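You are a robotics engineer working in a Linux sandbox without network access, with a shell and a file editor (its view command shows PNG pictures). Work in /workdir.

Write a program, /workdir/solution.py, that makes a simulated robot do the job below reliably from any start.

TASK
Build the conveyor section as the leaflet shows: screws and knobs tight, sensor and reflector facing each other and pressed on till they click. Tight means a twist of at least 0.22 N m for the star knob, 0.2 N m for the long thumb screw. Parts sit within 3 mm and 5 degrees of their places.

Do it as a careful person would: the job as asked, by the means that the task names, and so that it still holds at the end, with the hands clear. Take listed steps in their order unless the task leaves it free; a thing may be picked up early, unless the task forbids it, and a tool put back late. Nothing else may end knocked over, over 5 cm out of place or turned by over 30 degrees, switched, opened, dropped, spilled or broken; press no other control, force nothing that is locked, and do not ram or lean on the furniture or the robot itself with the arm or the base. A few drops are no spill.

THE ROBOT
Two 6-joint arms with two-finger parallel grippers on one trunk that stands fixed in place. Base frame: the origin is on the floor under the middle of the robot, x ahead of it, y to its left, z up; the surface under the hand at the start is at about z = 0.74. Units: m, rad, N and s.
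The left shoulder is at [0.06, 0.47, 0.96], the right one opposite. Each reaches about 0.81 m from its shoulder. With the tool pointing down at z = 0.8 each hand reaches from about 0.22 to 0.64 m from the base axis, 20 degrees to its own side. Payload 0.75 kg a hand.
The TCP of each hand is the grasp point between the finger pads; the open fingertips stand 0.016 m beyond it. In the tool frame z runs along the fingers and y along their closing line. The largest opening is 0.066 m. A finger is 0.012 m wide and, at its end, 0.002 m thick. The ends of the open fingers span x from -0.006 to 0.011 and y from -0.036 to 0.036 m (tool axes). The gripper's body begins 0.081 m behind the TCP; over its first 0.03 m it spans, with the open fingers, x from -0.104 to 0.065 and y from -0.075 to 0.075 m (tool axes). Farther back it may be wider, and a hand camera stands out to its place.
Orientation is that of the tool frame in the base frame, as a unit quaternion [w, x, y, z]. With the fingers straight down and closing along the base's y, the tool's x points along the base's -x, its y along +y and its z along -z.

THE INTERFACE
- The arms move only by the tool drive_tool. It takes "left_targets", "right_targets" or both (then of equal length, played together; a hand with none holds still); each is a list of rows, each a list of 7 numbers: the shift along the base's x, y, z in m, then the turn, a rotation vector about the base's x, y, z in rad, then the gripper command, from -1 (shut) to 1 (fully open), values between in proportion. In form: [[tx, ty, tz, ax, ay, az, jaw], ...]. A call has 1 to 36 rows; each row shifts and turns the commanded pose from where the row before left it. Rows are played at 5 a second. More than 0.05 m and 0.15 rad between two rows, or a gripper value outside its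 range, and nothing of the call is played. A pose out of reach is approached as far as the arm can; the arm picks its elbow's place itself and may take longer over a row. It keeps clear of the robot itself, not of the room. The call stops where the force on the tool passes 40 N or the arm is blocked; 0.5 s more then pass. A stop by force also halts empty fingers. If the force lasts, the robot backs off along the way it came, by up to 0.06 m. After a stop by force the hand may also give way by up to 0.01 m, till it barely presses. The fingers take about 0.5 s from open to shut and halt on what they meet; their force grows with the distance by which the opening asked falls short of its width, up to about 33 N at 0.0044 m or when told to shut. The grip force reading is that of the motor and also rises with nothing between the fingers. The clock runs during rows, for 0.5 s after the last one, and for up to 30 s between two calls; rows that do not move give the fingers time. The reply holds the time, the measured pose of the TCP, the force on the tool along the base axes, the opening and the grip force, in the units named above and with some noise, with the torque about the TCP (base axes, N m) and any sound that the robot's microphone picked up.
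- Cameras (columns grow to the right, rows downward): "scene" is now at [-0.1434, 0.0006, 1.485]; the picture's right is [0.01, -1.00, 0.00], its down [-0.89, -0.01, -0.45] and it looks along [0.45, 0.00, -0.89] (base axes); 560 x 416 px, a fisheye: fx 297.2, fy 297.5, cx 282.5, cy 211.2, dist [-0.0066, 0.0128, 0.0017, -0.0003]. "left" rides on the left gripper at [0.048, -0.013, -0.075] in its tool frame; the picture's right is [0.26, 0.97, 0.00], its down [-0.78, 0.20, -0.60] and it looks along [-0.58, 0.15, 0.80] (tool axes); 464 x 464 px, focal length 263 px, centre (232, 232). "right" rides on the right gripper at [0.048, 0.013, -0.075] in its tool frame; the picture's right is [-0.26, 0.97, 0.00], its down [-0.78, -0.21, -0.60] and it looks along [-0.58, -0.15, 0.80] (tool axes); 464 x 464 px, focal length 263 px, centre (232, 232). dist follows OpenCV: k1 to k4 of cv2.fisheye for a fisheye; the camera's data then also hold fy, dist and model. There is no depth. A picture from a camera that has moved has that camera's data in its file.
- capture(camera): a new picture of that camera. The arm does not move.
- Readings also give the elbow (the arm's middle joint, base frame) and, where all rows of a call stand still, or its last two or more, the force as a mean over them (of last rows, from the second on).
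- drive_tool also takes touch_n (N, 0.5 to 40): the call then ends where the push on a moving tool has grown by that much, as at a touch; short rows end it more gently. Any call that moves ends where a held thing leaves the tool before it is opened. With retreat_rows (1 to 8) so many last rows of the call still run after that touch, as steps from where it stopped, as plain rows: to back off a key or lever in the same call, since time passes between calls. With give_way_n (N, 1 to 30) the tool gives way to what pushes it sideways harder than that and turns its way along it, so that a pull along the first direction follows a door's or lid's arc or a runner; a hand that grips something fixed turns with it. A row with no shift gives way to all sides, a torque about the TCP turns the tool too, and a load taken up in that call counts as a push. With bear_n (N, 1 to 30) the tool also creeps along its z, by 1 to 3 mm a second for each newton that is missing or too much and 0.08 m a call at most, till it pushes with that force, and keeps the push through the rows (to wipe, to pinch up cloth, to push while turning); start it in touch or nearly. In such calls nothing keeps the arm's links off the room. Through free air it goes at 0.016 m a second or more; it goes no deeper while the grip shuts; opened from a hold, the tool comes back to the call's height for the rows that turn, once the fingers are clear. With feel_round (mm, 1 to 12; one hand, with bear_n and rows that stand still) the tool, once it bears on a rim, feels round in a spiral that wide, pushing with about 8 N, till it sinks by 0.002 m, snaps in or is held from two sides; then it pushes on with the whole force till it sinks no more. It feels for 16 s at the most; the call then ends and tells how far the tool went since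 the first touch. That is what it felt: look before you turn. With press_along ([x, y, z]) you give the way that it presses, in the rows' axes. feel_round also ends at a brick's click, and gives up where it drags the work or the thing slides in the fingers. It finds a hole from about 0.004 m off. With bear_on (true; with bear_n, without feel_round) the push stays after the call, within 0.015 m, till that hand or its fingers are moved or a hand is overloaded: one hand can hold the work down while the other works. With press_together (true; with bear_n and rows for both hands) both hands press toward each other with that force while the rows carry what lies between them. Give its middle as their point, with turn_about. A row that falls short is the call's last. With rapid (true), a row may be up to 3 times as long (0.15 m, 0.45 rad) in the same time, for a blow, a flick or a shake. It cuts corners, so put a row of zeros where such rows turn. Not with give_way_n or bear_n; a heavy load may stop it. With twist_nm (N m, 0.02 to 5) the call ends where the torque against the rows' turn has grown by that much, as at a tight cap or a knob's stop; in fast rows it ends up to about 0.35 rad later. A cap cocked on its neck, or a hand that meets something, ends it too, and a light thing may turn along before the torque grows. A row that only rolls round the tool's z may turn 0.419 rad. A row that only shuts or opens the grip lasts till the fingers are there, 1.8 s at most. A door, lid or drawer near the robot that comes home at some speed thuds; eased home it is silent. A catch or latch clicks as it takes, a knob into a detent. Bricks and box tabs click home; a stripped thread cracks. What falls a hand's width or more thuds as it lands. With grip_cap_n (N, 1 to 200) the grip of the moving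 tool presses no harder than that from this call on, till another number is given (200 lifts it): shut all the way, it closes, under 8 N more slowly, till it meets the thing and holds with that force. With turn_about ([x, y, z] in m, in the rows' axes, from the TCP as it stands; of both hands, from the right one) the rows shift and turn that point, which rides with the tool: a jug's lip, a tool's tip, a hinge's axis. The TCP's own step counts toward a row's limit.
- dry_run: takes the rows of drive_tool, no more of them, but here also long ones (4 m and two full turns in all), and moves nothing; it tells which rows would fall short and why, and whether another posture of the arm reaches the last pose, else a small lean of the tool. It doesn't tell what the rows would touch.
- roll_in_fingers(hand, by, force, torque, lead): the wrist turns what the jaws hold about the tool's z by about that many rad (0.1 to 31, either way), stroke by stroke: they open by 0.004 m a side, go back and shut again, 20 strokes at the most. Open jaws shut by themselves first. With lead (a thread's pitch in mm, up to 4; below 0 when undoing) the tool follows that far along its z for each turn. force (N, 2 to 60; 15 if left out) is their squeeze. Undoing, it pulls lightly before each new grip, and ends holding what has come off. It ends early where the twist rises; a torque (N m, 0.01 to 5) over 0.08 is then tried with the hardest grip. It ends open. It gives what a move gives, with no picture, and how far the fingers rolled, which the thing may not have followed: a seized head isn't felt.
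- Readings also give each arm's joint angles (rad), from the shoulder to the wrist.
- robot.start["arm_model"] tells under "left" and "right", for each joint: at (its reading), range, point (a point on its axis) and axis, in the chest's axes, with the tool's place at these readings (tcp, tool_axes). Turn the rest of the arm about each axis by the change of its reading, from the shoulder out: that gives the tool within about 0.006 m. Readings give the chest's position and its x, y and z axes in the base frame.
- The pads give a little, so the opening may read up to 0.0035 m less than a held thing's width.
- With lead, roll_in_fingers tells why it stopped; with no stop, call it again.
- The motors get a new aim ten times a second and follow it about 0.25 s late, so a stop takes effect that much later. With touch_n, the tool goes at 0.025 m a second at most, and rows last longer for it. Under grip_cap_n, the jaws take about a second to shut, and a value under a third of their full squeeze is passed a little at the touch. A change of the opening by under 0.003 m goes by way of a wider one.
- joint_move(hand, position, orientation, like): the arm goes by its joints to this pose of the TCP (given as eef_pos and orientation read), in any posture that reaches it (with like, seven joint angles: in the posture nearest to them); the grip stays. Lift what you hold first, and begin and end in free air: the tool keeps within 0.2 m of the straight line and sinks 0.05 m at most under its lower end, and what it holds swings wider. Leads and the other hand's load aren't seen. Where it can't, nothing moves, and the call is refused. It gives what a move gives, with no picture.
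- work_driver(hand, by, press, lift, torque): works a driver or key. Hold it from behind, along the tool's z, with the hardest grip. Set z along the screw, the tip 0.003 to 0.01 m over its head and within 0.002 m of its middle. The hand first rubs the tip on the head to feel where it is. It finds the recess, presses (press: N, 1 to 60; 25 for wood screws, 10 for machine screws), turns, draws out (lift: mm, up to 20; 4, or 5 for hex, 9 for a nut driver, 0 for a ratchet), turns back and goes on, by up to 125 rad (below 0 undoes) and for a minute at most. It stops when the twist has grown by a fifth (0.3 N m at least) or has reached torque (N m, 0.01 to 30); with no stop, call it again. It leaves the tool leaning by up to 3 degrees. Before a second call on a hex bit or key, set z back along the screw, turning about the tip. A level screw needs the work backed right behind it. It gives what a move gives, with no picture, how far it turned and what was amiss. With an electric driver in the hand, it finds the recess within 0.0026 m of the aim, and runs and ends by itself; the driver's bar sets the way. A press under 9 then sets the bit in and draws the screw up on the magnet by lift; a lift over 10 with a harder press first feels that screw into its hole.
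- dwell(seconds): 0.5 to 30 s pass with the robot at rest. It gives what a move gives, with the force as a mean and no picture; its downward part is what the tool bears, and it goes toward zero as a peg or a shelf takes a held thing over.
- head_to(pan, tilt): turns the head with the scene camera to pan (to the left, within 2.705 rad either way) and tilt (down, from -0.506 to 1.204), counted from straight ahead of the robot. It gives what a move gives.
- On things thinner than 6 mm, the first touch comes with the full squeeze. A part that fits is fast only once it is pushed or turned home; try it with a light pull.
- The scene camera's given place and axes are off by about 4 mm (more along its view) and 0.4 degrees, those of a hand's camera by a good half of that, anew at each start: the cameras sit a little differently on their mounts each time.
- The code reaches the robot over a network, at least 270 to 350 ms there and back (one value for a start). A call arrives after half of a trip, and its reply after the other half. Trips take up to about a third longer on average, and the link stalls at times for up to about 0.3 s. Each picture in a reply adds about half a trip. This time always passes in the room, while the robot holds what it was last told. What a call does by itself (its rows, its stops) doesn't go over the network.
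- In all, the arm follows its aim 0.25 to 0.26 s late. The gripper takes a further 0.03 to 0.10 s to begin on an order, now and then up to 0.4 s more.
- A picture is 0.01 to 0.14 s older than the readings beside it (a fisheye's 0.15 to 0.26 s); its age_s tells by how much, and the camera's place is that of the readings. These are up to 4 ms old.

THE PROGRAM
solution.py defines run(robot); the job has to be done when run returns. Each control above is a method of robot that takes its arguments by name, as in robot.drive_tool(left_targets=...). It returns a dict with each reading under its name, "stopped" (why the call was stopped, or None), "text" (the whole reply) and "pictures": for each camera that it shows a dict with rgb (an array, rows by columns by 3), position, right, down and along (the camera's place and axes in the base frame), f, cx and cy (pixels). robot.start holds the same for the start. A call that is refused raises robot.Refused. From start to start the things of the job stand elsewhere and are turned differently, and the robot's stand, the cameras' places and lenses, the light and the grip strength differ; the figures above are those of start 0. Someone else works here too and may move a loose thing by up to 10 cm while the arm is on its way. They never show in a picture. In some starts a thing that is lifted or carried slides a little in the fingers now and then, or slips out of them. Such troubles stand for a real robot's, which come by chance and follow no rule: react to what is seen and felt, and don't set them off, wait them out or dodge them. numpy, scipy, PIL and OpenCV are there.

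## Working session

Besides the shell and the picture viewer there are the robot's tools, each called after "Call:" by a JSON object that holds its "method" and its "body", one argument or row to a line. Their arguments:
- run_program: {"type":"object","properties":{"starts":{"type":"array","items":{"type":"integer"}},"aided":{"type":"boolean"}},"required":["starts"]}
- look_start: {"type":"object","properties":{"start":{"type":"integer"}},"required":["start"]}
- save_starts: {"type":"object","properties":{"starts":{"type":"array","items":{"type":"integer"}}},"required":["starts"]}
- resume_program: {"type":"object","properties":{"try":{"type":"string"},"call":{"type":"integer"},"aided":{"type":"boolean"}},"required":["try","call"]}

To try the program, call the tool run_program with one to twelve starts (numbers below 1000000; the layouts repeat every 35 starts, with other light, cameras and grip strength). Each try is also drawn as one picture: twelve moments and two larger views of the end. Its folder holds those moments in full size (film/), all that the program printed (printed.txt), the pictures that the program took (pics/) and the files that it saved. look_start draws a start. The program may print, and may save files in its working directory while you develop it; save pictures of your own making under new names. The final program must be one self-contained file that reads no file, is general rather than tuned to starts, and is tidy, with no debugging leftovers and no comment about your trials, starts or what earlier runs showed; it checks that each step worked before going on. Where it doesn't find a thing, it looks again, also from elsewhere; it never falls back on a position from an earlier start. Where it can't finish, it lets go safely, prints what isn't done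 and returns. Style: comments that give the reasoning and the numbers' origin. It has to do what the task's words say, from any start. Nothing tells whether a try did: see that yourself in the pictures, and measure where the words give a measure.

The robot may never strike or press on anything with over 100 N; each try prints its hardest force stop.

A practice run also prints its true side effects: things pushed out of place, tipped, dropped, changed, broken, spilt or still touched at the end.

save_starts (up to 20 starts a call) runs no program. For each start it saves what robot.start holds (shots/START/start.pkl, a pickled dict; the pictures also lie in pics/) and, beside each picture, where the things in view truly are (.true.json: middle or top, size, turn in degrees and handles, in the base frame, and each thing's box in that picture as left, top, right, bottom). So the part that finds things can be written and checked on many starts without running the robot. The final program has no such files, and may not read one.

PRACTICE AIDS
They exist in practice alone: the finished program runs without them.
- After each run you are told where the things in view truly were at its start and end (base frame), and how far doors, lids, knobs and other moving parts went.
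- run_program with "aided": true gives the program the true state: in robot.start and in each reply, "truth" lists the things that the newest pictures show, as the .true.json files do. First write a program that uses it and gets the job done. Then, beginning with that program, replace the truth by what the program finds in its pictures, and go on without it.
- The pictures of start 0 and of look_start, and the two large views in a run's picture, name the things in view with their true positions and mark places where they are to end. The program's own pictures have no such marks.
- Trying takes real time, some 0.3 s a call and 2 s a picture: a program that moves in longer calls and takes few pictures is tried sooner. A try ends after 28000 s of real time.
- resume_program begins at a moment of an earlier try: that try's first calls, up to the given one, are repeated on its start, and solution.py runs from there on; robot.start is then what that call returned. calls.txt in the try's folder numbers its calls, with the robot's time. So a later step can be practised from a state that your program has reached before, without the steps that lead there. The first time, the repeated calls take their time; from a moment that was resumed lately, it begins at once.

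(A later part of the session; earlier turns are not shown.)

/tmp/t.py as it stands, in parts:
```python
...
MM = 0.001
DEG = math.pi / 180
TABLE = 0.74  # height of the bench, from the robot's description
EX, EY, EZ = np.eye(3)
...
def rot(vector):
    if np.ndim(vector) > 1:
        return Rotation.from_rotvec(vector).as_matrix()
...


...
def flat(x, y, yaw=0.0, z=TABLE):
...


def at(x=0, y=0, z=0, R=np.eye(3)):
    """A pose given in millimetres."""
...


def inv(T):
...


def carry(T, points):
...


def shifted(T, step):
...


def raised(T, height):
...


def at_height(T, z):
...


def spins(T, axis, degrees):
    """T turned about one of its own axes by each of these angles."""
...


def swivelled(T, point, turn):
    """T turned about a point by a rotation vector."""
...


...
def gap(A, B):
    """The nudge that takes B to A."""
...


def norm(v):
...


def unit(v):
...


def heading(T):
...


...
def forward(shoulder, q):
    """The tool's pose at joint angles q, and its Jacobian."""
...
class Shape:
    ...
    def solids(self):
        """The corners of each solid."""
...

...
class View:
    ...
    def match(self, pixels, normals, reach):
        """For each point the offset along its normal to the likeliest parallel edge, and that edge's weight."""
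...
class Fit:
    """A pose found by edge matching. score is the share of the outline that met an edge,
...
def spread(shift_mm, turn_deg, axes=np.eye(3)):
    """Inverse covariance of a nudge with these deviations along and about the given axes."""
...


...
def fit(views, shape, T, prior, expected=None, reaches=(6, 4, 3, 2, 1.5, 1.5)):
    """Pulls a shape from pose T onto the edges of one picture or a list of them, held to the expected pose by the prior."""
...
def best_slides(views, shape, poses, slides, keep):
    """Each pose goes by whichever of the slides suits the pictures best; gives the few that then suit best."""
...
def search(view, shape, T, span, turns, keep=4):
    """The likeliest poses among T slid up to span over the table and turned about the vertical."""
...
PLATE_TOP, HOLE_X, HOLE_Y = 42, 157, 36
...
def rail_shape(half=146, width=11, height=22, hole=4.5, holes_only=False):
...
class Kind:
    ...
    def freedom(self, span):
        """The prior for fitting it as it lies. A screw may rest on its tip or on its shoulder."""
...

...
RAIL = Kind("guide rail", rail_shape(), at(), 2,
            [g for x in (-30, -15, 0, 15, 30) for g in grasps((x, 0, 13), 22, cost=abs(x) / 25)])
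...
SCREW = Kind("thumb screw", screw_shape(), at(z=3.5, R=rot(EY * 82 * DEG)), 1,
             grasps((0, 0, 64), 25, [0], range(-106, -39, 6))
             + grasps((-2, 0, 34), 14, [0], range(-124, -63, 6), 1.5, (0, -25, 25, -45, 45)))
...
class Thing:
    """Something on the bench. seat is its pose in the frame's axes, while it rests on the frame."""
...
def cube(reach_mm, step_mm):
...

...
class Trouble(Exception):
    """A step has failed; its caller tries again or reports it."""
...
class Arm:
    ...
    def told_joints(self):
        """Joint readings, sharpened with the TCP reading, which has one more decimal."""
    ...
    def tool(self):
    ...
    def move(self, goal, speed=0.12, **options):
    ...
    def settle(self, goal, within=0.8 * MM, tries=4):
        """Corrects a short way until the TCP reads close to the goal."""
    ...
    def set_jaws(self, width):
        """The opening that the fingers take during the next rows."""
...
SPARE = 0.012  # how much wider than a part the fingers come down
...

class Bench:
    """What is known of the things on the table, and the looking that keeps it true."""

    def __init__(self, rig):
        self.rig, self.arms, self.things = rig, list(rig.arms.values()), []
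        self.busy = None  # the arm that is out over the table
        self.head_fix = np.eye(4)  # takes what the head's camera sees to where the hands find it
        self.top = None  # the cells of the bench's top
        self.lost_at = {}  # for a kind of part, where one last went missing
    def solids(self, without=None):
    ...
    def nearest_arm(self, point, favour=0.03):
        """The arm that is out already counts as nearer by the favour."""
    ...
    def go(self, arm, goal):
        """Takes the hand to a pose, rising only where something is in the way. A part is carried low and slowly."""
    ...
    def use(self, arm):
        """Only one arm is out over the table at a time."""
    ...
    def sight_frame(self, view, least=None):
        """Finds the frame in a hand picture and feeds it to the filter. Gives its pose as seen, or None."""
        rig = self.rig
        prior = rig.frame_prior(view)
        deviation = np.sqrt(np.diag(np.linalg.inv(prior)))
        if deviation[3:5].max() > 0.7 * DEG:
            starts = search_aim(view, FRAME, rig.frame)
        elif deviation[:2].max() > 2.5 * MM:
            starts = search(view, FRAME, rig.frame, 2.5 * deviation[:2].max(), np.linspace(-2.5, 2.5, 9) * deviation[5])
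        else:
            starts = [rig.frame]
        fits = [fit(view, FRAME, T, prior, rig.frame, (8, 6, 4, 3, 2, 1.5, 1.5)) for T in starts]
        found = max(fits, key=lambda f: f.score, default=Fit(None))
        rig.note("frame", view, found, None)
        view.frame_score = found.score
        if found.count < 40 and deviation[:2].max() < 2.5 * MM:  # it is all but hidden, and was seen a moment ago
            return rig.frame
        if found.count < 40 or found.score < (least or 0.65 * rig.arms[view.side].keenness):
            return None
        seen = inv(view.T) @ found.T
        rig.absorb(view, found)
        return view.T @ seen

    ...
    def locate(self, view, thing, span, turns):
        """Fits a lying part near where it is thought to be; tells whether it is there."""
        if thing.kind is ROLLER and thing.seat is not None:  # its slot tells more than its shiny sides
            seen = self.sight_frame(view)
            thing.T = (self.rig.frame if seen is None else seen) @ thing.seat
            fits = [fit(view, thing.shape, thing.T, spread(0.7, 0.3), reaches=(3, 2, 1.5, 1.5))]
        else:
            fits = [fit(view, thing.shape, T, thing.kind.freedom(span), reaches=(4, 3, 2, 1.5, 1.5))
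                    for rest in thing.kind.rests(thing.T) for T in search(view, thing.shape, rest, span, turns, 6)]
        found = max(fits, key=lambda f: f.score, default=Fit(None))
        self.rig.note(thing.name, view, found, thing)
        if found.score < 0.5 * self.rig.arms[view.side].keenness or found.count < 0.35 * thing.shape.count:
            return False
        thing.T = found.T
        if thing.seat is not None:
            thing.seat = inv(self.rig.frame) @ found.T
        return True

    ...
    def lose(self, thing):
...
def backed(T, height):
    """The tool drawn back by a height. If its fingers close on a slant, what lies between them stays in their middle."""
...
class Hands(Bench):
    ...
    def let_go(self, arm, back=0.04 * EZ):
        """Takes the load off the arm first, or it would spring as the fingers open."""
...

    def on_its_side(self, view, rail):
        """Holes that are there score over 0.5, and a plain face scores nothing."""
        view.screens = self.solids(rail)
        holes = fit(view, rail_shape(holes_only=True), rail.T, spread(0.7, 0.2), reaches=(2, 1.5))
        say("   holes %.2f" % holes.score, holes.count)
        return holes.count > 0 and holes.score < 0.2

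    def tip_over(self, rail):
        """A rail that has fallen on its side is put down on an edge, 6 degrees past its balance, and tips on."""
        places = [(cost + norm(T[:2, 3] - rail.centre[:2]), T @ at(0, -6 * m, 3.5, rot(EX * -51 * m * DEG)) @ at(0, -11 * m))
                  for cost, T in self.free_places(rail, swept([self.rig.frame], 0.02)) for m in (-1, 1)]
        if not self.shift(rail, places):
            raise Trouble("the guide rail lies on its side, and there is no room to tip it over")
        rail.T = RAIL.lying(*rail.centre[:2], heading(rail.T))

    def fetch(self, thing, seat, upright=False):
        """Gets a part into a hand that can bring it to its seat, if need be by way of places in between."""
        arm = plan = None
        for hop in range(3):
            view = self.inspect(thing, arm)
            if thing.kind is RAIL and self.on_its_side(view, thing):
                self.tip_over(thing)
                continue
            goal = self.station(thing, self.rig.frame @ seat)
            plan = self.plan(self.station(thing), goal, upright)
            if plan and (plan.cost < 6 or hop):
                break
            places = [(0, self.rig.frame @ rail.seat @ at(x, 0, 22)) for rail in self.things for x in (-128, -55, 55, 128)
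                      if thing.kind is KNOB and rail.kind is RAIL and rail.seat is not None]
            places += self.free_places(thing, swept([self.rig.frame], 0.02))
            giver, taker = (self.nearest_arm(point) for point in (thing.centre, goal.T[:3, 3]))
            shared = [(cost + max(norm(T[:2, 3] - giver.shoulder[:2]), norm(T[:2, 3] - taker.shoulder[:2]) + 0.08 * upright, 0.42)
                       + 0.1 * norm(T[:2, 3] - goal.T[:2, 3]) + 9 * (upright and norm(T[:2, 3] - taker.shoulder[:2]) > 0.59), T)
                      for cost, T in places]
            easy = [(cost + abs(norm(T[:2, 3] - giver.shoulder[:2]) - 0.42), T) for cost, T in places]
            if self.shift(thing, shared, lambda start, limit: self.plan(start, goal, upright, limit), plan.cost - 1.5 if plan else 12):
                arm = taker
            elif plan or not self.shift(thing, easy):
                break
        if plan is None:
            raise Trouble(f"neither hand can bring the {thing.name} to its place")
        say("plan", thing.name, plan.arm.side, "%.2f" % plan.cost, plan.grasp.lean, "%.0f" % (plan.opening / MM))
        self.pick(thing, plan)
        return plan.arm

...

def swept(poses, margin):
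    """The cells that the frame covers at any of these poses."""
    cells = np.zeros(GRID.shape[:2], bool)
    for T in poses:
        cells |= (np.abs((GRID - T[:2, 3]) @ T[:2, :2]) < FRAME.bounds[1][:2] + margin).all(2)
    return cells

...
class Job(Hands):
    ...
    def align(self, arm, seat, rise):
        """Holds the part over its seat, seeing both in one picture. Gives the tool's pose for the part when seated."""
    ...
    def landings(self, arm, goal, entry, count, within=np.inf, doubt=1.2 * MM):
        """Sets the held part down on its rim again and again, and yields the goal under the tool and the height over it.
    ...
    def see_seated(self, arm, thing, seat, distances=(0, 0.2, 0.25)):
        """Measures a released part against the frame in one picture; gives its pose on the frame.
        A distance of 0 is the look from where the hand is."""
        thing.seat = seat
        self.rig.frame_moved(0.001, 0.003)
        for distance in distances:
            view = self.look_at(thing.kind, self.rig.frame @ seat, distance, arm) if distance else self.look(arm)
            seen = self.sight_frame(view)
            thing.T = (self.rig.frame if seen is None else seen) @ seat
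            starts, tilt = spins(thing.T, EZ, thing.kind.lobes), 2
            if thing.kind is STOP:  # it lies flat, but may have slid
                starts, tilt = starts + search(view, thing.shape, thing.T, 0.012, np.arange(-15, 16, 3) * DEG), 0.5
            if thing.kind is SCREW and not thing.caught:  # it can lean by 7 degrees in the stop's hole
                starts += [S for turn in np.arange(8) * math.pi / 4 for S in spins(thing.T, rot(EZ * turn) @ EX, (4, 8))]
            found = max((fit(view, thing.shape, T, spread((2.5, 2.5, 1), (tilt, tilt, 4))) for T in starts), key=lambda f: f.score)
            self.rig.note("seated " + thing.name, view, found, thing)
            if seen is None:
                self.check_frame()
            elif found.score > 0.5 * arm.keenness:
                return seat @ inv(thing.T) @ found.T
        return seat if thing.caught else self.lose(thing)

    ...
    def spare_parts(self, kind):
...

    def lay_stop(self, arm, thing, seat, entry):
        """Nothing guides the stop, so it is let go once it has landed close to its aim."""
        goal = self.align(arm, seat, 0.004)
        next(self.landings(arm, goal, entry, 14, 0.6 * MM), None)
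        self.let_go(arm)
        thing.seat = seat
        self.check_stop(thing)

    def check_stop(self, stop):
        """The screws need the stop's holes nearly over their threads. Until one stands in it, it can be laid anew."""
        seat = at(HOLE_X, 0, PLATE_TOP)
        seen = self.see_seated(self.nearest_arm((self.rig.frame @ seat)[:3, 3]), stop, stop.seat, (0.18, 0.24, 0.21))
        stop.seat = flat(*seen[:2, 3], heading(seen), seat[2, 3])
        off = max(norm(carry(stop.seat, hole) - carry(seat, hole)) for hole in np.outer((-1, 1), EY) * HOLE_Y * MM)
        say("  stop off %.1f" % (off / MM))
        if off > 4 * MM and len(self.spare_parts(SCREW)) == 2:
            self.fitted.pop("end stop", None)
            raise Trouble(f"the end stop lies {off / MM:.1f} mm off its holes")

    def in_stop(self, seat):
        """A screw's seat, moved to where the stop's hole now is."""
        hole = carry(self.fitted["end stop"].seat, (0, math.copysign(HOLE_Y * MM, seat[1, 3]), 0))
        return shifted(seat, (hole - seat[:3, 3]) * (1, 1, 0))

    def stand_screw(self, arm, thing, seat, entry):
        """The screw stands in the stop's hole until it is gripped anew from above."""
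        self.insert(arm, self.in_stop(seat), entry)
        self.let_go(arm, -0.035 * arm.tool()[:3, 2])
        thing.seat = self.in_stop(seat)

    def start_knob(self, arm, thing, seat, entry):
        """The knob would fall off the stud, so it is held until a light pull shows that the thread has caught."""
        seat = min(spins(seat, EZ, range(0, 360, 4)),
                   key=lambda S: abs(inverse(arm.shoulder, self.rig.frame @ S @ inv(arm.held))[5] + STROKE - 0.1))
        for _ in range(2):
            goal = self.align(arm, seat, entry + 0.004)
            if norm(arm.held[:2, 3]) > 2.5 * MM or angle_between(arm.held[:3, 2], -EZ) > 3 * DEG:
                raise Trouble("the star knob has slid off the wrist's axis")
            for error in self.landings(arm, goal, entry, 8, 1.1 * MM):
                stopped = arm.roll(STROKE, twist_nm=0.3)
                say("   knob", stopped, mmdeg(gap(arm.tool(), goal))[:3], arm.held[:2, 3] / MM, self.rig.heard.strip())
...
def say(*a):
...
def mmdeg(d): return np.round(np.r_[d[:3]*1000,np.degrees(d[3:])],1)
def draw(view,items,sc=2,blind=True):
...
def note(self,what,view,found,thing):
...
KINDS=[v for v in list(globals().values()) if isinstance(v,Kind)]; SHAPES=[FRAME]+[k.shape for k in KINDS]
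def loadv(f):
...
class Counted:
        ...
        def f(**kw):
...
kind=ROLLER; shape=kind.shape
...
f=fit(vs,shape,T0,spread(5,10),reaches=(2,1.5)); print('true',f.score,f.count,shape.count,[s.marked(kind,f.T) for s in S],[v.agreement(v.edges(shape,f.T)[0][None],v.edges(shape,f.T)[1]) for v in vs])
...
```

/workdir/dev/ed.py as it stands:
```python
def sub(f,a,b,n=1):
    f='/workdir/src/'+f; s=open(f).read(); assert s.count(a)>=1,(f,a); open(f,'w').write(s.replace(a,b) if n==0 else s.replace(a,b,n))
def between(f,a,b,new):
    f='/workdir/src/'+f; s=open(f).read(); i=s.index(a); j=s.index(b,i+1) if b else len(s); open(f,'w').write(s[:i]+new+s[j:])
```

```bash
cd /workdir && cat > /tmp/e2.py <<'EOF'
exec(open('/workdir/dev/ed.py').read())
sub('p6_bench.py','''        found = max(fits, key=lambda f: f.score, default=Fit(None))
        self.rig.note(thing.name, view, found, thing)
''','''        found = max(fits, key=lambda f: f.score, default=Fit(None))
        self.rig.note(thing.name, view, found, thing)
        if thing.seat is None and thing.shape.size > 0.1 and found.count and moved_lengthwise(view, thing, found):
            return False
''')
sub('p6_bench.py','''class Bench:''','''def moved_lengthwise(view, thing, found):
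    """The sides of a long part still fit after it has been moved along itself, but its true pose fits far better."""
    slides = np.outer(np.r_[-100:-15:2, 16:101:2] * MM, found.T[:3, :3] @ thing.shape.lengthwise)
    moved = best_slides([view], thing.shape, spins(found.T, EZ, (-1, 0, 1)), slides, 1)[0]
    return fit(view, thing.shape, moved, thing.kind.freedom(0.01), reaches=(4, 3, 2, 1.5, 1.5)).score > found.score + 0.12


class Bench:''')
sub('p7_hands.py','''        if plan is None:
            raise Trouble(f"neither''','''        if plan is None and thing.doubtful:
            self.lose(thing)
        if plan is None:
            raise Trouble(f"neither''')
EOF
python3 /tmp/e2.py
cat > /tmp/x.py <<'EOF'
import glob,re,sys
K={k.name:k for k in KINDS}; n=0
for run in sorted(glob.glob('runs/038_*')+glob.glob('runs/033_*'))[int(sys.argv[1])::2]:
    for line in open(run+'/log.txt'):
        m=re.match(r'\s*[\d.]+ p(\d+) (guide rail|roller|end stop) (left|right) score ([\d.]+) n (\d+) (.*)',line)
        if m and float(m[4])<0.8:
            v,d=loadv(run+'/v/%03d.pkl'%int(m[1]))
            if d['found'] is None or d['found'][2,3]>TABLE+0.035: continue
            t=Thing(K[m[2]],d['found']); n+=1
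            if moved_lengthwise(v,t,Fit(d['found'],float(m[4]),1)): print(run,line.strip())
print(n)
EOF
cat src/p*.py dev/dbg.py /tmp/x.py > /tmp/t.py; export OMP_NUM_THREADS=1 OPENBLAS_NUM_THREADS=1; (python3 /tmp/t.py 0 & python3 /tmp/t.py 1; wait)
```

```text
runs/038_start1053 1408.0 p158 guide rail left score 0.37 n 273 [ 1.9 -0.7  0.1  0.   0.  -0.1]
runs/038_start1053 1895.0 p229 guide rail left score 0.37 n 273 [ 0.8 -0.8  0.2  0.   0.   0.1]
177
runs/033_start1033 258.6 p30 guide rail left score 0.29 n 119 [ 19.8 -13.8  -0.   -0.    0.   -0.3]
runs/033_start1033 422.5 p43 guide rail left score 0.61 n 268 [ 1.6 -0.8 -0.1 -0.  -0.1 -0. ]
runs/033_start1033 1736.9 p195 guide rail left score 0.66 n 273 [-3.1  1.2 -0.  -0.1  0.   0.1]
runs/033_start1033 2087.2 p227 guide rail left score 0.65 n 273 [ 0.3  0.9 -0.  -0.1  0.  -0.2]
runs/033_start1033 2257.8 p243 guide rail left score 0.65 n 273 [-0.7  1.6 -0.2 -0.1  0.  -0.1]
runs/033_start1042 195.2 p20 guide rail left score 0.52 n 188 [-4.1 -3.7  0.7 -0.1  0.3  0.5]
runs/038_start1048 358.8 p33 guide rail left score 0.51 n 185 [-5.6  4.9 -0.4  0.1  0.  -0.3]
runs/038_start1048 1232.8 p135 guide rail left score 0.45 n 273 [ 2.9 12.4  0.2 -0.  -0.  -0.2]
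runs/038_start1048 1245.2 p136 guide rail left score 0.54 n 184 [-0.3 -3.  -0.5  0.1  0.3 -0. ]
runs/038_start1048 1273.4 p139 guide rail left score 0.46 n 191 [-12.8   8.2  -0.2  -0.    0.   -0.1]
runs/038_start1048 1285.7 p140 guide rail left score 0.57 n 184 [ 0.1 -3.9  0.1 -0.  -0.2 -0. ]
runs/038_start1048 1309.8 p143 guide rail left score 0.44 n 273 [ 7.9  2.   0.3  0.  -0.  -0.8]
runs/038_start1048 1355.6 p147 guide rail left score 0.41 n 197 [-15.4   4.9   0.    0.    0.    0. ]
runs/038_start1048 1395.9 p151 guide rail left score 0.38 n 46 [12.  20.   0.   0.  -0.   0.2]
211
```

```bash
cd /workdir && cat > /tmp/x.py <<'EOF'
for run,ps in (('033_start1033',(43,195,227)),('033_start1042',(20,)),('038_start1048',(33,135,136,139,143,147)),('038_start1053',(158,))):
    for p in ps:
        view,d=loadv('runs/%s/v/%03d.pkl'%(run,p)); thing=Thing(RAIL,d['found']); found=fit(view,RAIL.shape,d['found'],RAIL.freedom(0.003),reaches=(1.5,))
        slides = np.outer(np.r_[-100:-15:2, 16:101:2] * MM, found.T[:3, :3] @ thing.shape.lengthwise)
        moved = best_slides([view], thing.shape, spins(found.T, EZ, (-1, 0, 1)), slides, 1)[0]
        f=fit(view, thing.shape, moved, thing.kind.freedom(0.01), reaches=(4, 3, 2, 1.5, 1.5))
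        print(run,p,'%.2f'%found.score,found.count,'%.2f'%f.score,f.count,mmdeg(gap(f.T,found.T)))
        cv2.imwrite('/tmp/b%d.jpg'%p,draw(view,[(RAIL.shape,found.T),(RAIL.shape,f.T)]))
EOF
cat src/p*.py dev/dbg.py /tmp/x.py > /tmp/t.py; python3 /tmp/t.py; python3 dev/mont.py 3 0.6 0 /tmp/b43.jpg /tmp/b195.jpg /tmp/b20.jpg
```

```text
033_start1033 43 0.61 268 0.82 78 [ 2.9 15.7 -0.  -0.  -0.   0. ]
033_start1033 195 0.66 273 0.80 94 [-19.5  -0.1   0.1  -0.   -0.   -0. ]
033_start1033 227 0.65 273 0.78 76 [-19.1   0.2   0.1  -0.   -0.   -0. ]
033_start1042 20 0.53 188 0.87 245 [ -2.3 -63.3  -0.1   0.2   0.2   0. ]
038_start1048 33 0.51 185 0.81 235 [17.9 49.  -0.5 -0.1  0.1  0. ]
038_start1048 135 0.44 273 0.88 187 [14.2 38.5 -0.3 -0.  -0.1 -0. ]
038_start1048 136 0.56 184 0.89 220 [15.  40.7 -0.2 -0.   0.2 -0. ]
038_start1048 139 0.46 191 0.94 202 [14.5 39.3 -0.4  0.   0.  -0. ]
038_start1048 143 0.44 273 0.56 201 [14.  37.   0.3 -0.  -0.  -0. ]
038_start1048 147 0.41 197 0.63 205 [20.8 35.9 -0.4 -0.   0.  -0. ]
038_start1053 158 0.37 273 0.53 91 [ 5.9 16.2  0.   0.  -0.   0. ]
```

View /workdir/dev/m.png

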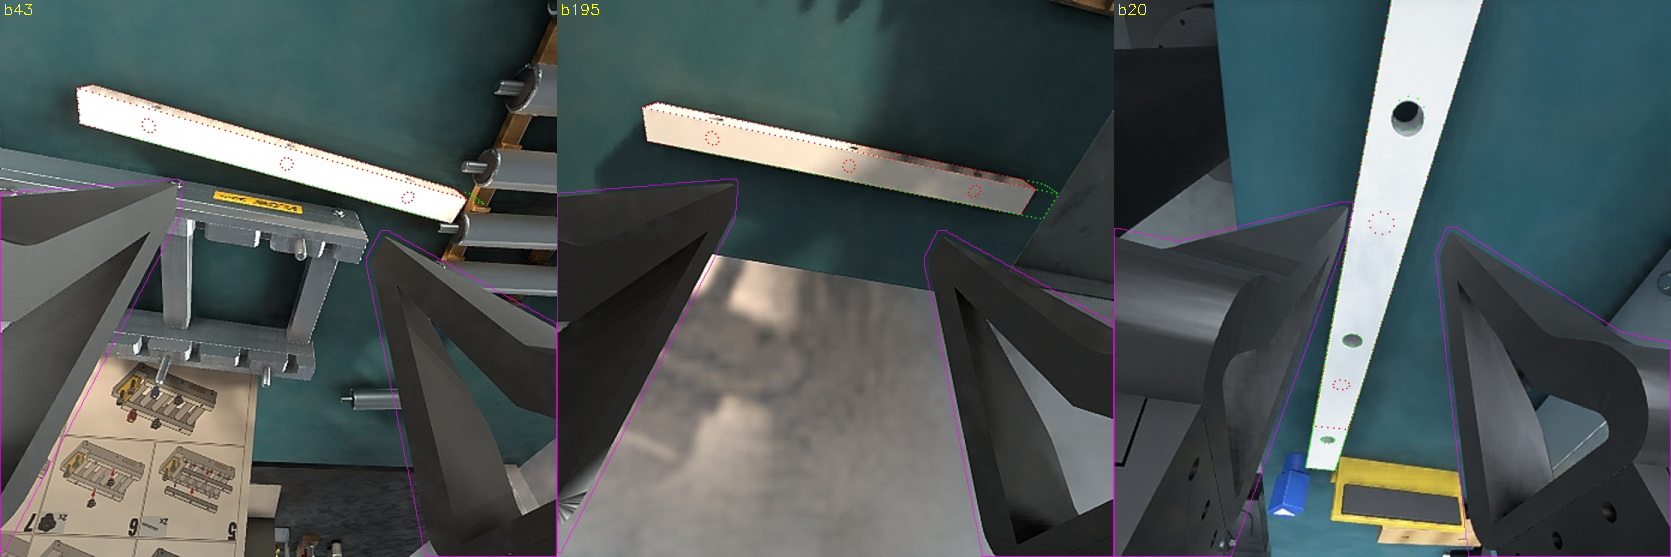

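```bash
cd /workdir && cat > /tmp/e2.py <<'EOF'
exec(open('/workdir/dev/ed.py').read())
sub('p6_bench.py','''        else:
            fits = [fit(view, thing.shape, T, thing.kind.freedom(span)''','''        else:
            view.screens = self.solids(thing)
            fits = [fit(view, thing.shape, T, thing.kind.freedom(span)''')
between('p7_hands.py','''    def on_its_side''','''    def tip_over''','')
sub('p7_hands.py','self.on_its_side(view, thing)','on_its_side(view, thing)')
sub('p7_hands.py','''def swept(poses, margin):''','''def on_its_side(view, rail):
    """Holes that are there score over 0.5, and a plain face scores nothing."""
    holes = fit(view, rail_shape(holes_only=True), rail.T, spread(0.7, 0.2), reaches=(2, 1.5))
    say("   holes %.2f" % holes.score, holes.count)
    return holes.count > 0 and holes.score < 0.2


def swept(poses, margin):''')
EOF
python3 /tmp/e2.py
cat > /tmp/x.py <<'EOF'
import glob,re,sys
K={k.name:k for k in KINDS}; n=0
for run in sorted(glob.glob('runs/038_*')+glob.glob('runs/033_*'))[int(sys.argv[1])::2]:
    for line in open(run+'/log.txt'):
        m=re.match(r'\s*[\d.]+ p(\d+) (guide rail|roller|end stop) (left|right) score ([\d.]+) n (\d+) (.*)',line)
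        if m and float(m[4])<0.8:
            v,d=loadv(run+'/v/%03d.pkl'%int(m[1]))
            if d['found'] is None or d['found'][2,3]>TABLE+0.035: continue
            v.screens=[(s,T) for s,T in v.screens if norm(T[:3,3]-d['ref'][:3,3])>1e-4]
            t=Thing(K[m[2]],d['found']); n+=1
            if moved_lengthwise(v,t,Fit(d['found'],float(m[4]),1)): print(run,line.strip())
print(n)
EOF
cat src/p*.py dev/dbg.py /tmp/x.py > /tmp/t.py; export OMP_NUM_THREADS=1 OPENBLAS_NUM_THREADS=1; (python3 /tmp/t.py 0 & python3 /tmp/t.py 1; wait); sed -n '/checkpoint 3[4-9][0-9] fitting the end stop/,$p' runs/038_start1046/log.txt | cut -c1-150 | grep -v "slid?" | head -120
```

```text
177
runs/033_start1033 258.6 p30 guide rail left score 0.29 n 119 [ 19.8 -13.8  -0.   -0.    0.   -0.3]
runs/033_start1042 195.2 p20 guide rail left score 0.52 n 188 [-4.1 -3.7  0.7 -0.1  0.3  0.5]
runs/038_start1048 358.8 p33 guide rail left score 0.51 n 185 [-5.6  4.9 -0.4  0.1  0.  -0.3]
runs/038_start1048 1232.8 p135 guide rail left score 0.45 n 273 [ 2.9 12.4  0.2 -0.  -0.  -0.2]
runs/038_start1048 1245.2 p136 guide rail left score 0.54 n 184 [-0.3 -3.  -0.5  0.1  0.3 -0. ]
runs/038_start1048 1273.4 p139 guide rail left score 0.46 n 191 [-12.8   8.2  -0.2  -0.    0.   -0.1]
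runs/038_start1048 1285.7 p140 guide rail left score 0.57 n 184 [ 0.1 -3.9  0.1 -0.  -0.2 -0. ]
runs/038_start1048 1309.8 p143 guide rail left score 0.44 n 273 [ 7.9  2.   0.3  0.  -0.  -0.8]
runs/038_start1048 1355.6 p147 guide rail left score 0.41 n 197 [-15.4   4.9   0.    0.    0.    0. ]
211
== checkpoint 377 fitting the end stop t=835
 844.4 p106 end stop right score 0.75 n 261 [ 0.7 -0.2  0.4 -0.  -0.   0. ]
plan end stop right 1.52 6 24
 849.2 p107 end stop right score 0.77 n 205 [ 1.3  0.2  0.6 -0.  -0.   0.1]
  grip 11.7 of 12.0 [-1.5 -0.  -1.5  0.   0.5 -0. ]
 860.4 p108 held end stop right score 0.63 n 159 [ 0.3  0.1 -0.4  0.2  0.  -0.1]
 865.1 p109 held end stop right score 0.65 n 160 [-0.   0.3 -0.4 -0.1  0.2 -0.2]
 865.1 p110 frame right score 0.58 n 24 [-0.1  0.4 -0.   0.  -0.  -0. ]
  align [ 0.1  1.7 -6.   0.3 -0.3  0.2] lean 6
 868.5 p111 held end stop right score 0.63 n 159 [-0.   0.3 -0.4 -0.1  0.2 -0.2]
 868.5 p112 frame right score 0.61 n 22 [-0.   0.4 -0.  -0.  -0.  -0. ]
  align [ 1.6  1.1 -5.1  0.2 -0.2  0. ] lean 6
   peck 0 [0. 0.] [-0.  -0.2 -0.3  0.  -0.1  0. ]
 883.6 p113 frame right score 0.57 n 543 [ 0.5  0.  -0.4 -0.3 -0.3  0.1]
 883.6 p114 seated end stop right score 0.80 n 224 [-2.2 -1.2 -0.4  0.4  0.   0. ]
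  stop off 2.5
== checkpoint 405 fitting the far thumb screw t=884
 885.7 p115 frame right score 0.55 n 541 [ 0.2 -0.2 -0.4 -0.2 -0.2  0. ]
 885.7 p116 seated end stop right score 0.82 n 224 [-0.2  0.  -0.3  0.3  0.  -0.1]
  stop off 2.7
 891.2 p117 thumb screw right score 0.49 n 157 [ 1.   0.8 -0.4  0.   0.1 -1.2]
plan thumb screw right 3.42 -46 37
 895.4 p118 thumb screw right score 0.50 n 147 [ 1.9  2.9  0.2 -0.1 -0.3 -1.9]
  grip 24.2 of 25.0 [ 0.2 -0.2 -0.8 -0.1 -0.1 -0.1]
 905.4 p119 held thumb screw right score 0.63 n 106 [ 1.4 -0.1 -0.1 -0.2  0.4 -0.5]
 912.4 p120 held thumb screw right score 0.60 n 111 [ 1.9  1.5 -1.4  1.  -1.3 -0.1]
 912.4 p121 frame right score 0.64 n 187 [ 0.2 -0.6 -0.1  0.1  0.  -0. ]
  align [  1.4   1.  -11.8  -0.7   1.4  -0.1] lean 44
 915.5 p122 held thumb screw right score 0.62 n 111 [-0.   0.1 -0.   0.1  0.1 -0.1]
 915.5 p123 frame right score 0.57 n 191 [ 0.4 -0.   0.2 -0.1 -0.1 -0.1]
  align [ -0.7  -0.4 -12.7  -0.5   0.2  -0.3] lean 44
   peck 0 [0. 0.] [-0.6 -0.5  0.1 -0.2  0.5 -0.2]
  down [ 0.4  1.  -1.3  0.1  0.   0.2] [-0.2  0.4  4.4]
== checkpoint 432 starting the far thumb screw t=928
 932.1 p124 frame right score 0.56 n 540 [ 0.1  0.1 -0.5 -0.2 -0.2 -0. ]
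 932.1 p125 seated end stop right score 0.74 n 179 [-2.  -0.2 -0.2  0.3 -0.  -0.7]
  stop off 4.8
 938.0 p126 frame right score 0.63 n 164 [ 0.4 -0.  -0.1 -0.1 -0.2 -0. ]
 938.0 p127 seated thumb screw right score 0.28 n 76 [-1.8 -1.5  0.  -3.2  6.3 -0.3]
 944.7 p128 frame right score 0.59 n 331 [-0.1  0.2  0.  -0.1 -0.1  0. ]
 944.7 p129 seated thumb screw right score 0.34 n 83 [-1.1 -0.3 -0.1  8.8 -1.8  0.1]
   straddle [-0.1 -0.1  1.3] lean [10.15 -3.54 -0.  ] False
TROUBLE starting the far thumb screw the grip on the thumb screw closed to 0 mm 
== checkpoint 448 starting the far thumb screw t=964
 969.0 p130 frame right score 0.57 n 523 [-0.1  0.1 -0.2 -0.2 -0.2 -0. ]
 969.0 p131 seated end stop right score 0.76 n 174 [ 0.  -0.1 -0.1  0.2  0.   0. ]
  stop off 4.8
 974.9 p132 frame right score 0.65 n 149 [ 0.2  0.   0.  -0.1 -0.1  0. ]
 974.9 p133 seated thumb screw right score 0.26 n 84 [-1.1 -0.7  0.  -2.2  3.   0. ]
 981.8 p134 frame right score 0.60 n 325 [ 0.1  0.1  0.1 -0.  -0.1  0. ]
 981.8 p135 seated thumb screw right score 0.34 n 72 [ 0.  -1.2 -0.   5.4 -6.2  0.6]
   straddle [ 0.7  0.2 -0.7] lean [ 6.96 -7.29 -0.  ] False
TROUBLE starting the far thumb screw the grip on the thumb screw closed to 0 mm 
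== checkpoint 464 starting the far thumb screw t=1001
1005.8 p136 frame right score 0.57 n 526 [-0.2 -0.1 -0.2 -0.2 -0.2 -0.1]
1005.8 p137 seated end stop right score 0.78 n 174 [-0.2  0.  -0.2  0.3 -0.  -0.1]
  stop off 4.9
1011.7 p138 frame right score 0.65 n 151 [ 0.6  0.1 -0.1 -0.1 -0.2 -0.1]
1011.7 p139 seated thumb screw right score 0.27 n 89 [-0.3 -1.2  0.1 -2.7  1.5 -0.2]
1018.5 p140 frame right score 0.59 n 322 [-0.2 -0.1  0.1 -0.  -0.1  0. ]
1018.5 p141 seated thumb screw right score 0.34 n 72 [ 0.9 -1.1 -0.1  5.5 -6.2  0.6]
   straddle [0.6 0.3 0.4] lean [ 7.06 -6.32 -0.  ] False
TROUBLE starting the far thumb screw the grip on the thumb screw closed to 0 mm 
== checkpoint 480 starting the far thumb screw t=1038
1042.6 p142 frame right score 0.56 n 527 [-0.2 -0.2 -0.3 -0.2 -0.2  0. ]
1042.6 p143 seated end stop right score 0.79 n 174 [ 0.   0.1 -0.1  0.3  0.   0. ]
  stop off 4.9
1048.5 p144 frame right score 0.62 n 161 [ 0.3  0.4  0.  -0.  -0.1 -0. ]
1048.5 p145 seated thumb screw right score 0.26 n 86 [-1.3  1.7  0.1 -0.1  2.9  0.2]
1055.2 p146 frame right score 0.60 n 325 [-0.1 -0.   0.1 -0.1 -0.1 -0. ]
1055.2 p147 seated thumb screw right score 0.30 n 72 [-0.1 -1.3  0.2  5.3 -6.4  0.5]
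1057.5 p148 frame right score 0.60 n 453 [-0.3  0.   0.1 -0.1 -0.3  0. ]
1057.5 p149 seated thumb screw right score 0.36 n 84 [-0.9 -1.7 -0.1  5.7 -1.7 -0. ]
   straddle [1.4 0.8 1. ] lean [ 8.08 -3.14 -0.  ] False
TROUBLE starting the far thumb screw the grip on the thumb screw closed to 0 mm 
== checkpoint 499 starting the far thumb screw t=1077
1082.3 p150 frame right score 0.57 n 533 [-0.1 -0.3 -0.1 -0.2 -0.2 -0.1]
1082.3 p151 seated end stop right score 0.79 n 174 [ 0.  -0.1 -0.2  0.3  0.   0.1]
  stop off 4.9
1088.2 p152 frame right score 0.62 n 165 [ 0.8  0.2 -0.1 -0.1 -0.2 -0. ]
1088.2 p153 seated thumb screw right score 0.25 n 86 [-0.8 -0.3  0.2 -1.8  2.5  0. ]
1095.0 p154 frame right score 0.59 n 323 [-0.3 -0.1  0.1 -0.  -0.1  0. ]
1095.0 p155 seated thumb screw right score 0.33 n 72 [ 0.9 -1.4 -0.1  5.1 -6.2  0.5]
   straddle [-0.9 -0.9 -0.3] lean [ 6.92 -6.39 -0.  ] False
TROUBLE starting the far thumb screw the grip on the thumb screw closed to 0 mm 
== checkpoint 516 starting the far thumb screw t=1115
1120.1 p156 frame right score 0.57 n 527 [-0.2 -0.1 -0.  -0.2 -0.2 -0. ]
1120.1 p157 seated end stop right score 0.77 n 174 [-0.   0.  -0.2  0.3  0.  -0. ]
  stop off 4.9
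1126.0 p158 frame right score 0.64 n 147 [ 0.3 -0.1 -0.  -0.  -0.1 -0. ]
1126.0 p159 seated thumb screw right score 0.25 n 86 [-1.  -0.1  0.2 -1.5  2.5 -0. ]
1133.0 p160 frame right score 0.60 n 313 [-0.1  0.2  0.1 -0.  -0.1  0. ]
1133.0 p161 seated thumb screw right score 0.34 n 72 [ 0.9 -0.8 -0.   5.4 -6.2  0.6]
   straddle [0.4 0.6 1.2] lean [ 6.65 -6.33 -0.  ] False
TROUBLE starting the far thumb screw the grip on the thumb screw closed to 0 mm 
```

```bash
cd /workdir && cat > /tmp/x.py <<'EOF'
import glob,re,sys
rows=[]
for run in sorted(glob.glob('runs/038_*')+glob.glob('runs/033_*')+glob.glob('runs/032_*')):
    L=open(run+'/log.txt').read().split('\n')
    for i,line in enumerate(L):
        if 'checkpoint' in line and 'fitting the end stop' in line:
            j=next((k for k in range(i+1,len(L)) if 'checkpoint' in L[k]),len(L)); blk=L[i:j]
            held=[l for l in blk if ' held end stop' in l]; seated=[k for k,l in enumerate(blk) if 'seated end stop' in l]
            if not seated: continue
            k=seated[-1]; pk=[l for l in blk if 'peck' in l]; fr=[l for l in blk[:seated[0]-1] if ' frame ' in l]
            if not pk: continue
            v,d=loadv(run+'/v/%03d.pkl'%int(re.search(r' p(\d+) ',held[-1])[1]))
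            v2,d2=loadv(run+'/v/%03d.pkl'%int(re.search(r' p(\d+) ',blk[k])[1]))
            e=gap(d2['found'],d2['ref']); land=np.array([float(x) for x in re.findall(r'-?[\d.]+',pk[-1].split(']')[1])])
            R=d2['ref'][:3,:3]; H=inv(d['found'])@v.tool
            print(run[-4:],v.side,v2.side,'err(stop axes)',np.round(R.T@(e[:3]/MM-land[:3]*(1,1,0)),1)[:2],'yaw %.1f'%(e[5]/DEG),'tool x',np.round(H[:3,0],1),'z',np.round(H[:3,2],1),'frame n',[re.search(r' n (\d+)',l)[1] for l in fr],'pecks',len(pk),'landz %.1f'%land[2])
EOF
cat src/p*.py dev/dbg.py /tmp/x.py > /tmp/t.py; python3 /tmp/t.py
```

```text
1016 right right err(stop axes) [ 1.4 -1.5] yaw -0.1 tool x [-0. -1. -0.] z [-0.  0. -1.] frame n ['22', '20'] pecks 2 landz -0.1
1017 right left err(stop axes) [1.5 1.5] yaw -0.1 tool x [0.  0.9 0.5] z [-0.   0.5 -0.9] frame n ['111', '139'] pecks 4 landz -0.1
1018 right left err(stop axes) [ 5.4 -0.6] yaw 0.0 tool x [-0.  -0.9 -0.3] z [-0.   0.3 -0.9] frame n ['22', '20'] pecks 2 landz -0.0
1018 left left err(stop axes) [-1.3 -1.7] yaw 0.2 tool x [ 0. -1. -0.] z [ 0.  0. -1.] frame n ['49', '49'] pecks 3 landz -0.2
1020 right right err(stop axes) [-0.8 -0.8] yaw -0.1 tool x [-0. -1.  0.] z [-0. -0. -1.] frame n ['18', '17'] pecks 1 landz -1.4
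1021 right left err(stop axes) [-2.8 -1.4] yaw 0.0 tool x [-0.  -1.  -0.3] z [-0.   0.3 -1. ] frame n ['18', '18'] pecks 2 landz -0.5
1022 left left err(stop axes) [-0.2  0.4] yaw -0.1 tool x [-0.   0.9 -0.4] z [ 0.  -0.4 -0.9] frame n ['51', '27'] pecks 6 landz -1.1
1024 right right err(stop axes) [0.1 1.4] yaw -0.0 tool x [ 0.  1. -0.] z [-0. -0. -1.] frame n ['46', '272', '43', '44'] pecks 1 landz 0.2
1026 right right err(stop axes) [-1.1  6.7] yaw -0.4 tool x [0.  1.  0.1] z [ 0.   0.1 -1. ] frame n ['63', '327', '47', '49'] pecks 2 landz -1.4
1026 left left err(stop axes) [-0.1 -2.1] yaw -0.0 tool x [-0. -1. -0.] z [-0.  0. -1.] frame n ['37', '35'] pecks 2 landz -0.4
1028 right right err(stop axes) [-0.1  1.7] yaw 0.4 tool x [ 0.  -1.  -0.2] z [-0.   0.2 -1. ] frame n ['21', '19'] pecks 2 landz 0.8
1029 left left err(stop axes) [ 1.1 -0.2] yaw -0.1 tool x [-0.  -0.9 -0.5] z [ 0.   0.5 -0.9] frame n ['0', '0'] pecks 1 landz -0.7
1030 right right err(stop axes) [ 2.3 -1.5] yaw 0.1 tool x [ 0.  -1.  -0.1] z [-0.   0.1 -1. ] frame n ['24', '23'] pecks 1 landz 0.3
1031 right right err(stop axes) [ 0.4 -0.6] yaw -0.1 tool x [-0. -1.  0.] z [ 0. -0. -1.] frame n ['24', '24'] pecks 2 landz -1.2
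1032 right right err(stop axes) [ 0.5 -2.6] yaw 0.0 tool x [-0.   1.  -0.1] z [-0.  -0.1 -1. ] frame n ['37', '29'] pecks 2 landz -0.3
1033 right left err(stop axes) [1.3 0.4] yaw 0.9 tool x [0.  0.9 0.5] z [-0.   0.5 -0.9] frame n ['107', '112'] pecks 7 landz -0.9
1034 right right err(stop axes) [ 1.4 -0.2] yaw 0.1 tool x [-0. -1. -0.] z [-0.  0. -1.] frame n ['27', '25'] pecks 2 landz -1.1
1036 right right err(stop axes) [ 2.1 -0.6] yaw 0.0 tool x [-0.   1.   0.1] z [-0.   0.1 -1. ] frame n ['34', '38'] pecks 3 landz -0.1
1037 right right err(stop axes) [0.7 0.8] yaw 0.1 tool x [ 0.  -1.  -0.1] z [-0.   0.1 -1. ] frame n ['14', '15'] pecks 5 landz 0.3
1038 right left err(stop axes) [-1.  -0.5] yaw -0.2 tool x [-0.  -0.9 -0.5] z [-0.   0.5 -0.9] frame n ['22', '21'] pecks 5 landz -1.3
1040 right right err(stop axes) [ 0.5 -1.3] yaw 0.1 tool x [ 0.  1. -0.] z [-0. -0. -1.] frame n ['42', '32'] pecks 1 landz -0.5
1041 right right err(stop axes) [0.  0.4] yaw 0.1 tool x [ 0.  -1.  -0.1] z [-0.   0.1 -1. ] frame n ['25', '24'] pecks 1 landz -0.5
1042 right left err(stop axes) [-0.2 -1.4] yaw 0.2 tool x [ 0.  -1.  -0.2] z [-0.   0.2 -1. ] frame n ['21', '19'] pecks 1 landz -0.7
1043 right left err(stop axes) [ 1.  -1.4] yaw -0.2 tool x [0.  0.8 0.6] z [-0.   0.6 -0.8] frame n ['144', '151'] pecks 2 landz 0.0
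1044 right right err(stop axes) [ 0.7 -1.3] yaw 0.2 tool x [ 0. -1. -0.] z [ 0.  0. -1.] frame n ['20', '26'] pecks 1 landz -0.5
1045 right right err(stop axes) [ 1.1 -0.4] yaw 0.6 tool x [ 0.  -1.  -0.1] z [-0.   0.1 -1. ] frame n ['22', '22'] pecks 2 landz -0.3
1046 right right err(stop axes) [ 0.9 -2.3] yaw 0.0 tool x [ 0.  -1.   0.1] z [ 0.  -0.1 -1. ] frame n ['24', '22'] pecks 1 landz -0.3
1047 left left err(stop axes) [-0.5  0.4] yaw 0.0 tool x [-0.  -0.8 -0.6] z [ 0.   0.6 -0.8] frame n ['36', '37'] pecks 1 landz -0.2
1048 right right err(stop axes) [ 2.7 -0. ] yaw -0.1 tool x [-0. -1. -0.] z [-0.  0. -1.] frame n ['18', '19'] pecks 3 landz -0.7
1049 right right err(stop axes) [1.1 2. ] yaw -0.1 tool x [-0.   1.   0.1] z [-0.   0.1 -1. ] frame n ['39', '40', '35'] pecks 12 landz 0.6
1050 right right err(stop axes) [2. 1.] yaw -0.4 tool x [-0. -1.  0.] z [ 0. -0. -1.] frame n ['21', '17'] pecks 4 landz 0.0
1052 right left err(stop axes) [-0.7  1.9] yaw -0.0 tool x [0.  0.8 0.6] z [-0.   0.6 -0.8] frame n ['151', '153'] pecks 1 landz 0.4
1053 right left err(stop axes) [-0.5  1.2] yaw -0.2 tool x [0.  1.  0.3] z [-0.   0.3 -1. ] frame n ['79', '72'] pecks 4 landz -0.5
1057 left left err(stop axes) [0.1 1.1] yaw 1.1 tool x [-0.   0.9 -0.4] z [-0.  -0.4 -0.9] frame n ['34', '21'] pecks 7 landz -1.7
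1058 right right err(stop axes) [ 1.3 -0.4] yaw -0.7 tool x [-0.  -1.  -0.2] z [ 0.   0.2 -1. ] frame n ['22', '22'] pecks 4 landz 1.4
```

```bash
cd /workdir && cat > /tmp/e3.py <<'EOF'
exec(open('/workdir/dev/ed.py').read())
between('p8_job.py','''    def lay_stop''','''    def in_stop''','''    def lay_stop(self, arm, thing, seat, entry):
        """Nothing guides the stop, and in the hand it hides the frame from the camera. So it is laid down and
        measured from above. The same grip then errs in the same way, and can move it by just what is amiss."""
        goal = self.align(arm, seat, 0.004)
        for chances in (2, 1, 0):
            next(self.landings(arm, goal, entry, 14, 0.6 * MM), None)
            reading = arm.told_joints()
            self.let_go(arm)
            thing.seat = seat
            if self.check_stop(thing, 8 * MM if chances else 3 * MM) < 1.5 * MM or not chances:
                return
            grip, F = forward(arm.shoulder, reading + arm.offset)[0], self.rig.frame
            self.use(arm)
            arm.set_jaws(arm.grip_width + SPARE)
            self.go(arm, backed(grip, 0.03))
            arm.settle(backed(grip, 0.03))
            arm.move(grip, 0.05)
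            arm.settle(grip, 1.2 * MM, 1)
            if abs(arm.grip(0) - arm.grip_width) > 0.002:
                raise Trouble("the fingers did not get hold of the end stop again")
            along = grip[:3, 0] * (1, 1, 0)  # the pads centre the stop between them, but do not shift it along them
            say("  nudge", mmdeg(gap(arm.tool(), grip)), mmdeg(gap(F @ seat, F @ thing.seat)))
            goal = F @ seat @ inv(F @ thing.seat) @ shifted(grip, unit(along) * (unit(along) @ gap(arm.tool(), grip)[:3]))
            goal = at_height(goal, arm.tool()[2, 3])
            arm.thing, thing.seat = thing, None
            arm.move(raised(arm.tool(), 0.005), free=False)

    def check_stop(self, stop, limit=3 * MM):
        """Gives how far the stop's holes are off their threads. Until a screw stands in it, it can be laid anew."""
        seat = at(HOLE_X, 0, PLATE_TOP)
        seen = self.see_seated(self.nearest_arm((self.rig.frame @ seat)[:3, 3]), stop, stop.seat, (0.18, 0.24, 0.21))
        stop.seat = flat(*seen[:2, 3], heading(seen), seat[2, 3])
        off = max(norm(carry(stop.seat, hole) - carry(seat, hole)) for hole in np.outer((-1, 1), EY) * HOLE_Y * MM)
        say("  stop off %.1f" % (off / MM))
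        if off > limit and len(self.spare_parts(SCREW)) == 2:
            self.fitted.pop("end stop", None)
            raise Trouble(f"the end stop lies {off / MM:.1f} mm off its holes")
        return off

''')
sub('p8_job.py','''            if thing.kind is SCREW and not thing.caught:  # it can lean by 7 degrees in the stop's hole
                starts += [S for turn in np.arange(8) * math.pi / 4 for S in spins(thing.T, rot(EZ * turn) @ EX, (4, 8))]
''','''            if thing.kind is SCREW and not thing.caught:  # it can lean by 27 degrees in the stop's hole
                leans = [swivelled(thing.T, carry(thing.T, (0, 0, 0.004)), rot(EZ * turn) @ EX * lean * DEG)
                         for lean in range(4, 33, 4) for turn in np.arange(0, 2 * math.pi, 4 / lean)]
                starts += best_slides([view], thing.shape, leans, cube(1.5, 1.5), 14)
''')
EOF
python3 /tmp/e3.py
cat > /tmp/x.py <<'EOF'
import glob,re,sys
for run in sorted(glob.glob('runs/038_*')):
    n=0
    for line in open(run+'/log.txt'):
        m=re.match(r'\s*[\d.]+ p(\d+) seated thumb screw (left|right) score ([\d.]+) n (\d+) (.*)',line)
        if m and n<(9 if '1046' in run else 2):
            n+=1
            view,d=loadv(run+'/v/%03d.pkl'%int(m[1])); thing=Thing(SCREW,d['ref']); t0=time.time()
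            leans = [swivelled(thing.T, carry(thing.T, (0, 0, 0.004)), rot(EZ * turn) @ EX * lean * DEG)
                         for lean in range(4, 33, 4) for turn in np.arange(0, 2 * math.pi, 4 / lean)]
            starts = [thing.T]+best_slides([view], thing.shape, leans, cube(1.5, 1.5), 14); tilt=2
            found = max((fit(view, thing.shape, T, spread((2.5, 2.5, 1), (tilt, tilt, 4))) for T in starts), key=lambda f: f.score)
            print(run[-4:],m[1],m[3],m[4],m[5],'-> %.2f'%found.score,found.count,mmdeg(gap(found.T,thing.T)),'%.1f'%(time.time()-t0))
            if '1046' in run: cv2.imwrite('/tmp/b%s.jpg'%m[1],draw(view,[(SCREW.shape,found.T)]))
EOF
cat src/p*.py dev/dbg.py /tmp/x.py > /tmp/t.py; python3 /tmp/t.py;  python3 dev/mont.py 3 0.7 0 /tmp/b127.jpg /tmp/b129.jpg /tmp/b149.jpg
```

```text
1044 107 0.66 83 [-1.7 -0.1 -0.7 -2.4  4.2  0.2] -> 0.70 83 [-2.  -0.1 -1.8 -2.3  4.   0.1] 1.1
1044 120 0.66 96 [-0.6 -0.4 -0.8 -0.4  0.7 -0. ] -> 0.71 96 [-0.5 -1.  -2.  -0.8  0.3 -0.2] 1.2
1045 117 0.54 94 [-0.9  0.9 -1.   0.   0.7 -0. ] -> 0.61 94 [-1.3  0.2 -2.4 -0.6  0.6 -0.1] 1.3
1045 136 0.64 94 [-0.6 -0.5 -0.8 -1.8 -0.5 -0. ] -> 0.65 96 [-0.  -0.7 -1.7 -2.  -1.3 -0.2] 1.2
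1046 127 0.28 76 [-1.8 -1.5  0.  -3.2  6.3 -0.3] -> 0.73 124 [  1.1  -1.2  -1.6   3.8 -27.8  -0.3] 1.1
1046 129 0.34 83 [-1.1 -0.3 -0.1  8.8 -1.8  0.1] -> 0.72 78 [ -1.1   3.8  -1.    7.1 -22.9   0.3] 1.1
1046 133 0.26 84 [-1.1 -0.7  0.  -2.2  3.   0. ] -> 0.76 124 [  0.9  -1.   -1.3   4.5 -28.9  -4.6] 1.1
1046 135 0.34 72 [ 0.  -1.2 -0.   5.4 -6.2  0.6] -> 0.62 89 [  1.7  -0.    1.8   3.7 -27.2  -0.3] 1.1
1046 139 0.27 89 [-0.3 -1.2  0.1 -2.7  1.5 -0.2] -> 0.70 126 [  0.8  -1.   -1.    9.1 -31.7  -0.3] 1.2
1046 141 0.34 72 [ 0.9 -1.1 -0.1  5.5 -6.2  0.6] -> 0.68 100 [  3.3   0.1  -1.    7.2 -31.5   2.6] 1.2
1046 145 0.26 86 [-1.3  1.7  0.1 -0.1  2.9  0.2] -> 0.73 125 [  0.7  -1.1  -1.2   9.1 -31.8  -0.4] 1.1
1046 147 0.30 72 [-0.1 -1.3  0.2  5.3 -6.4  0.5] -> 0.66 100 [  3.1  -0.2  -1.    7.1 -31.2   2.5] 1.1
1046 149 0.36 84 [-0.9 -1.7 -0.1  5.7 -1.7 -0. ] -> 0.68 95 [  2.1  -0.5   2.1   8.7 -30.   -0.2] 1.1
1047 108 0.58 92 [-1.   0.7 -0.7  1.1  0.3  0.2] -> 0.60 100 [ 2.3 -2.5 -1.8 -2.3 -2.9  0. ] 1.3
1047 199 0.57 99 [-0.4  0.5 -0.3 -0.4 -0.5  0. ] -> 0.58 99 [-0.9 -0.2 -1.9 -1.4 -0.2  0.1] 1.3
1048 113 0.62 94 [ 0.5 -0.4 -1.1  0.2  0.7  0. ] -> 0.70 96 [ 0.3 -0.1 -2.4  0.6  0.5  0.1] 1.1
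1048 130 0.71 82 [-1.5 -0.8 -0.9 -3.3  3.  -0.5] -> 0.75 82 [-1.7 -1.  -1.9 -3.4  2.9 -0.6] 1.1
1049 121 0.56 96 [-1.2  2.3 -0.5 -0.1 -0.5  0. ] -> 0.56 96 [-1.2  2.3 -0.5 -0.1 -0.5  0. ] 0.9
1049 151 0.63 88 [-1.4 -0.  -1.2 -0.3  0.8 -0. ] -> 0.63 88 [-1.4 -0.  -1.2 -0.3  0.8 -0. ] 0.9
1050 106 0.60 85 [-0.9 -1.  -1.   2.3  3.2 -0.3] -> 0.64 88 [-1.1 -0.9 -2.1  2.4  3.  -0.1] 0.9
1050 121 0.56 91 [-1.4 -1.6 -1.1 -0.4  1.1  0. ] -> 0.56 91 [-1.4 -1.6 -1.1 -0.4  1.1  0. ] 1.0
1052 107 0.55 97 [-0.1  0.7 -0.2 -0.1 -0.9 -0.1] -> 0.54 100 [-0.7  0.6 -1.5 -0.6 -0.5  0.1] 0.8
1052 124 0.58 96 [-0.4 -0.1 -0.1 -0.1 -0.5 -0. ] -> 0.58 96 [-0.4 -0.1 -0.1 -0.1 -0.5 -0. ] 0.9
1053 105 0.64 97 [-1.   0.  -0.2 -0.4  0.7  0.2] -> 0.67 99 [-0.9 -0.2 -1.8 -0.9  0.2 -0. ] 1.0
1053 128 0.66 100 [-1.2 -0.1 -0.2 -0.3  0.1 -0. ] -> 0.67 99 [-1.1  0.4 -1.9 -0.1 -0.4 -0.1] 1.1
1057 114 0.57 89 [-0.9 -0.4 -0.2  0.5  1.4 -0.1] -> 0.58 99 [-0.1 -0.4 -2.3  0.3 -1.1 -0. ] 0.9
1057 131 0.58 95 [ 0.2  1.2 -0.4 -0.6  0.1  0. ] -> 0.66 99 [ 0.8  1.5 -2.8 -0.2 -1.7 -0.2] 0.9
1058 131 0.67 94 [-0.1  0.9 -0.3 -0.6  0.6  0. ] -> 0.67 96 [-0.2  0.5 -1.7 -0.9  0.3 -0.2] 1.0
1058 144 0.73 94 [-0.8  0.3 -0.7 -0.5  0.7  0. ] -> 0.73 94 [-0.8  0.3 -0.7 -0.5  0.7  0. ] 0.9
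```

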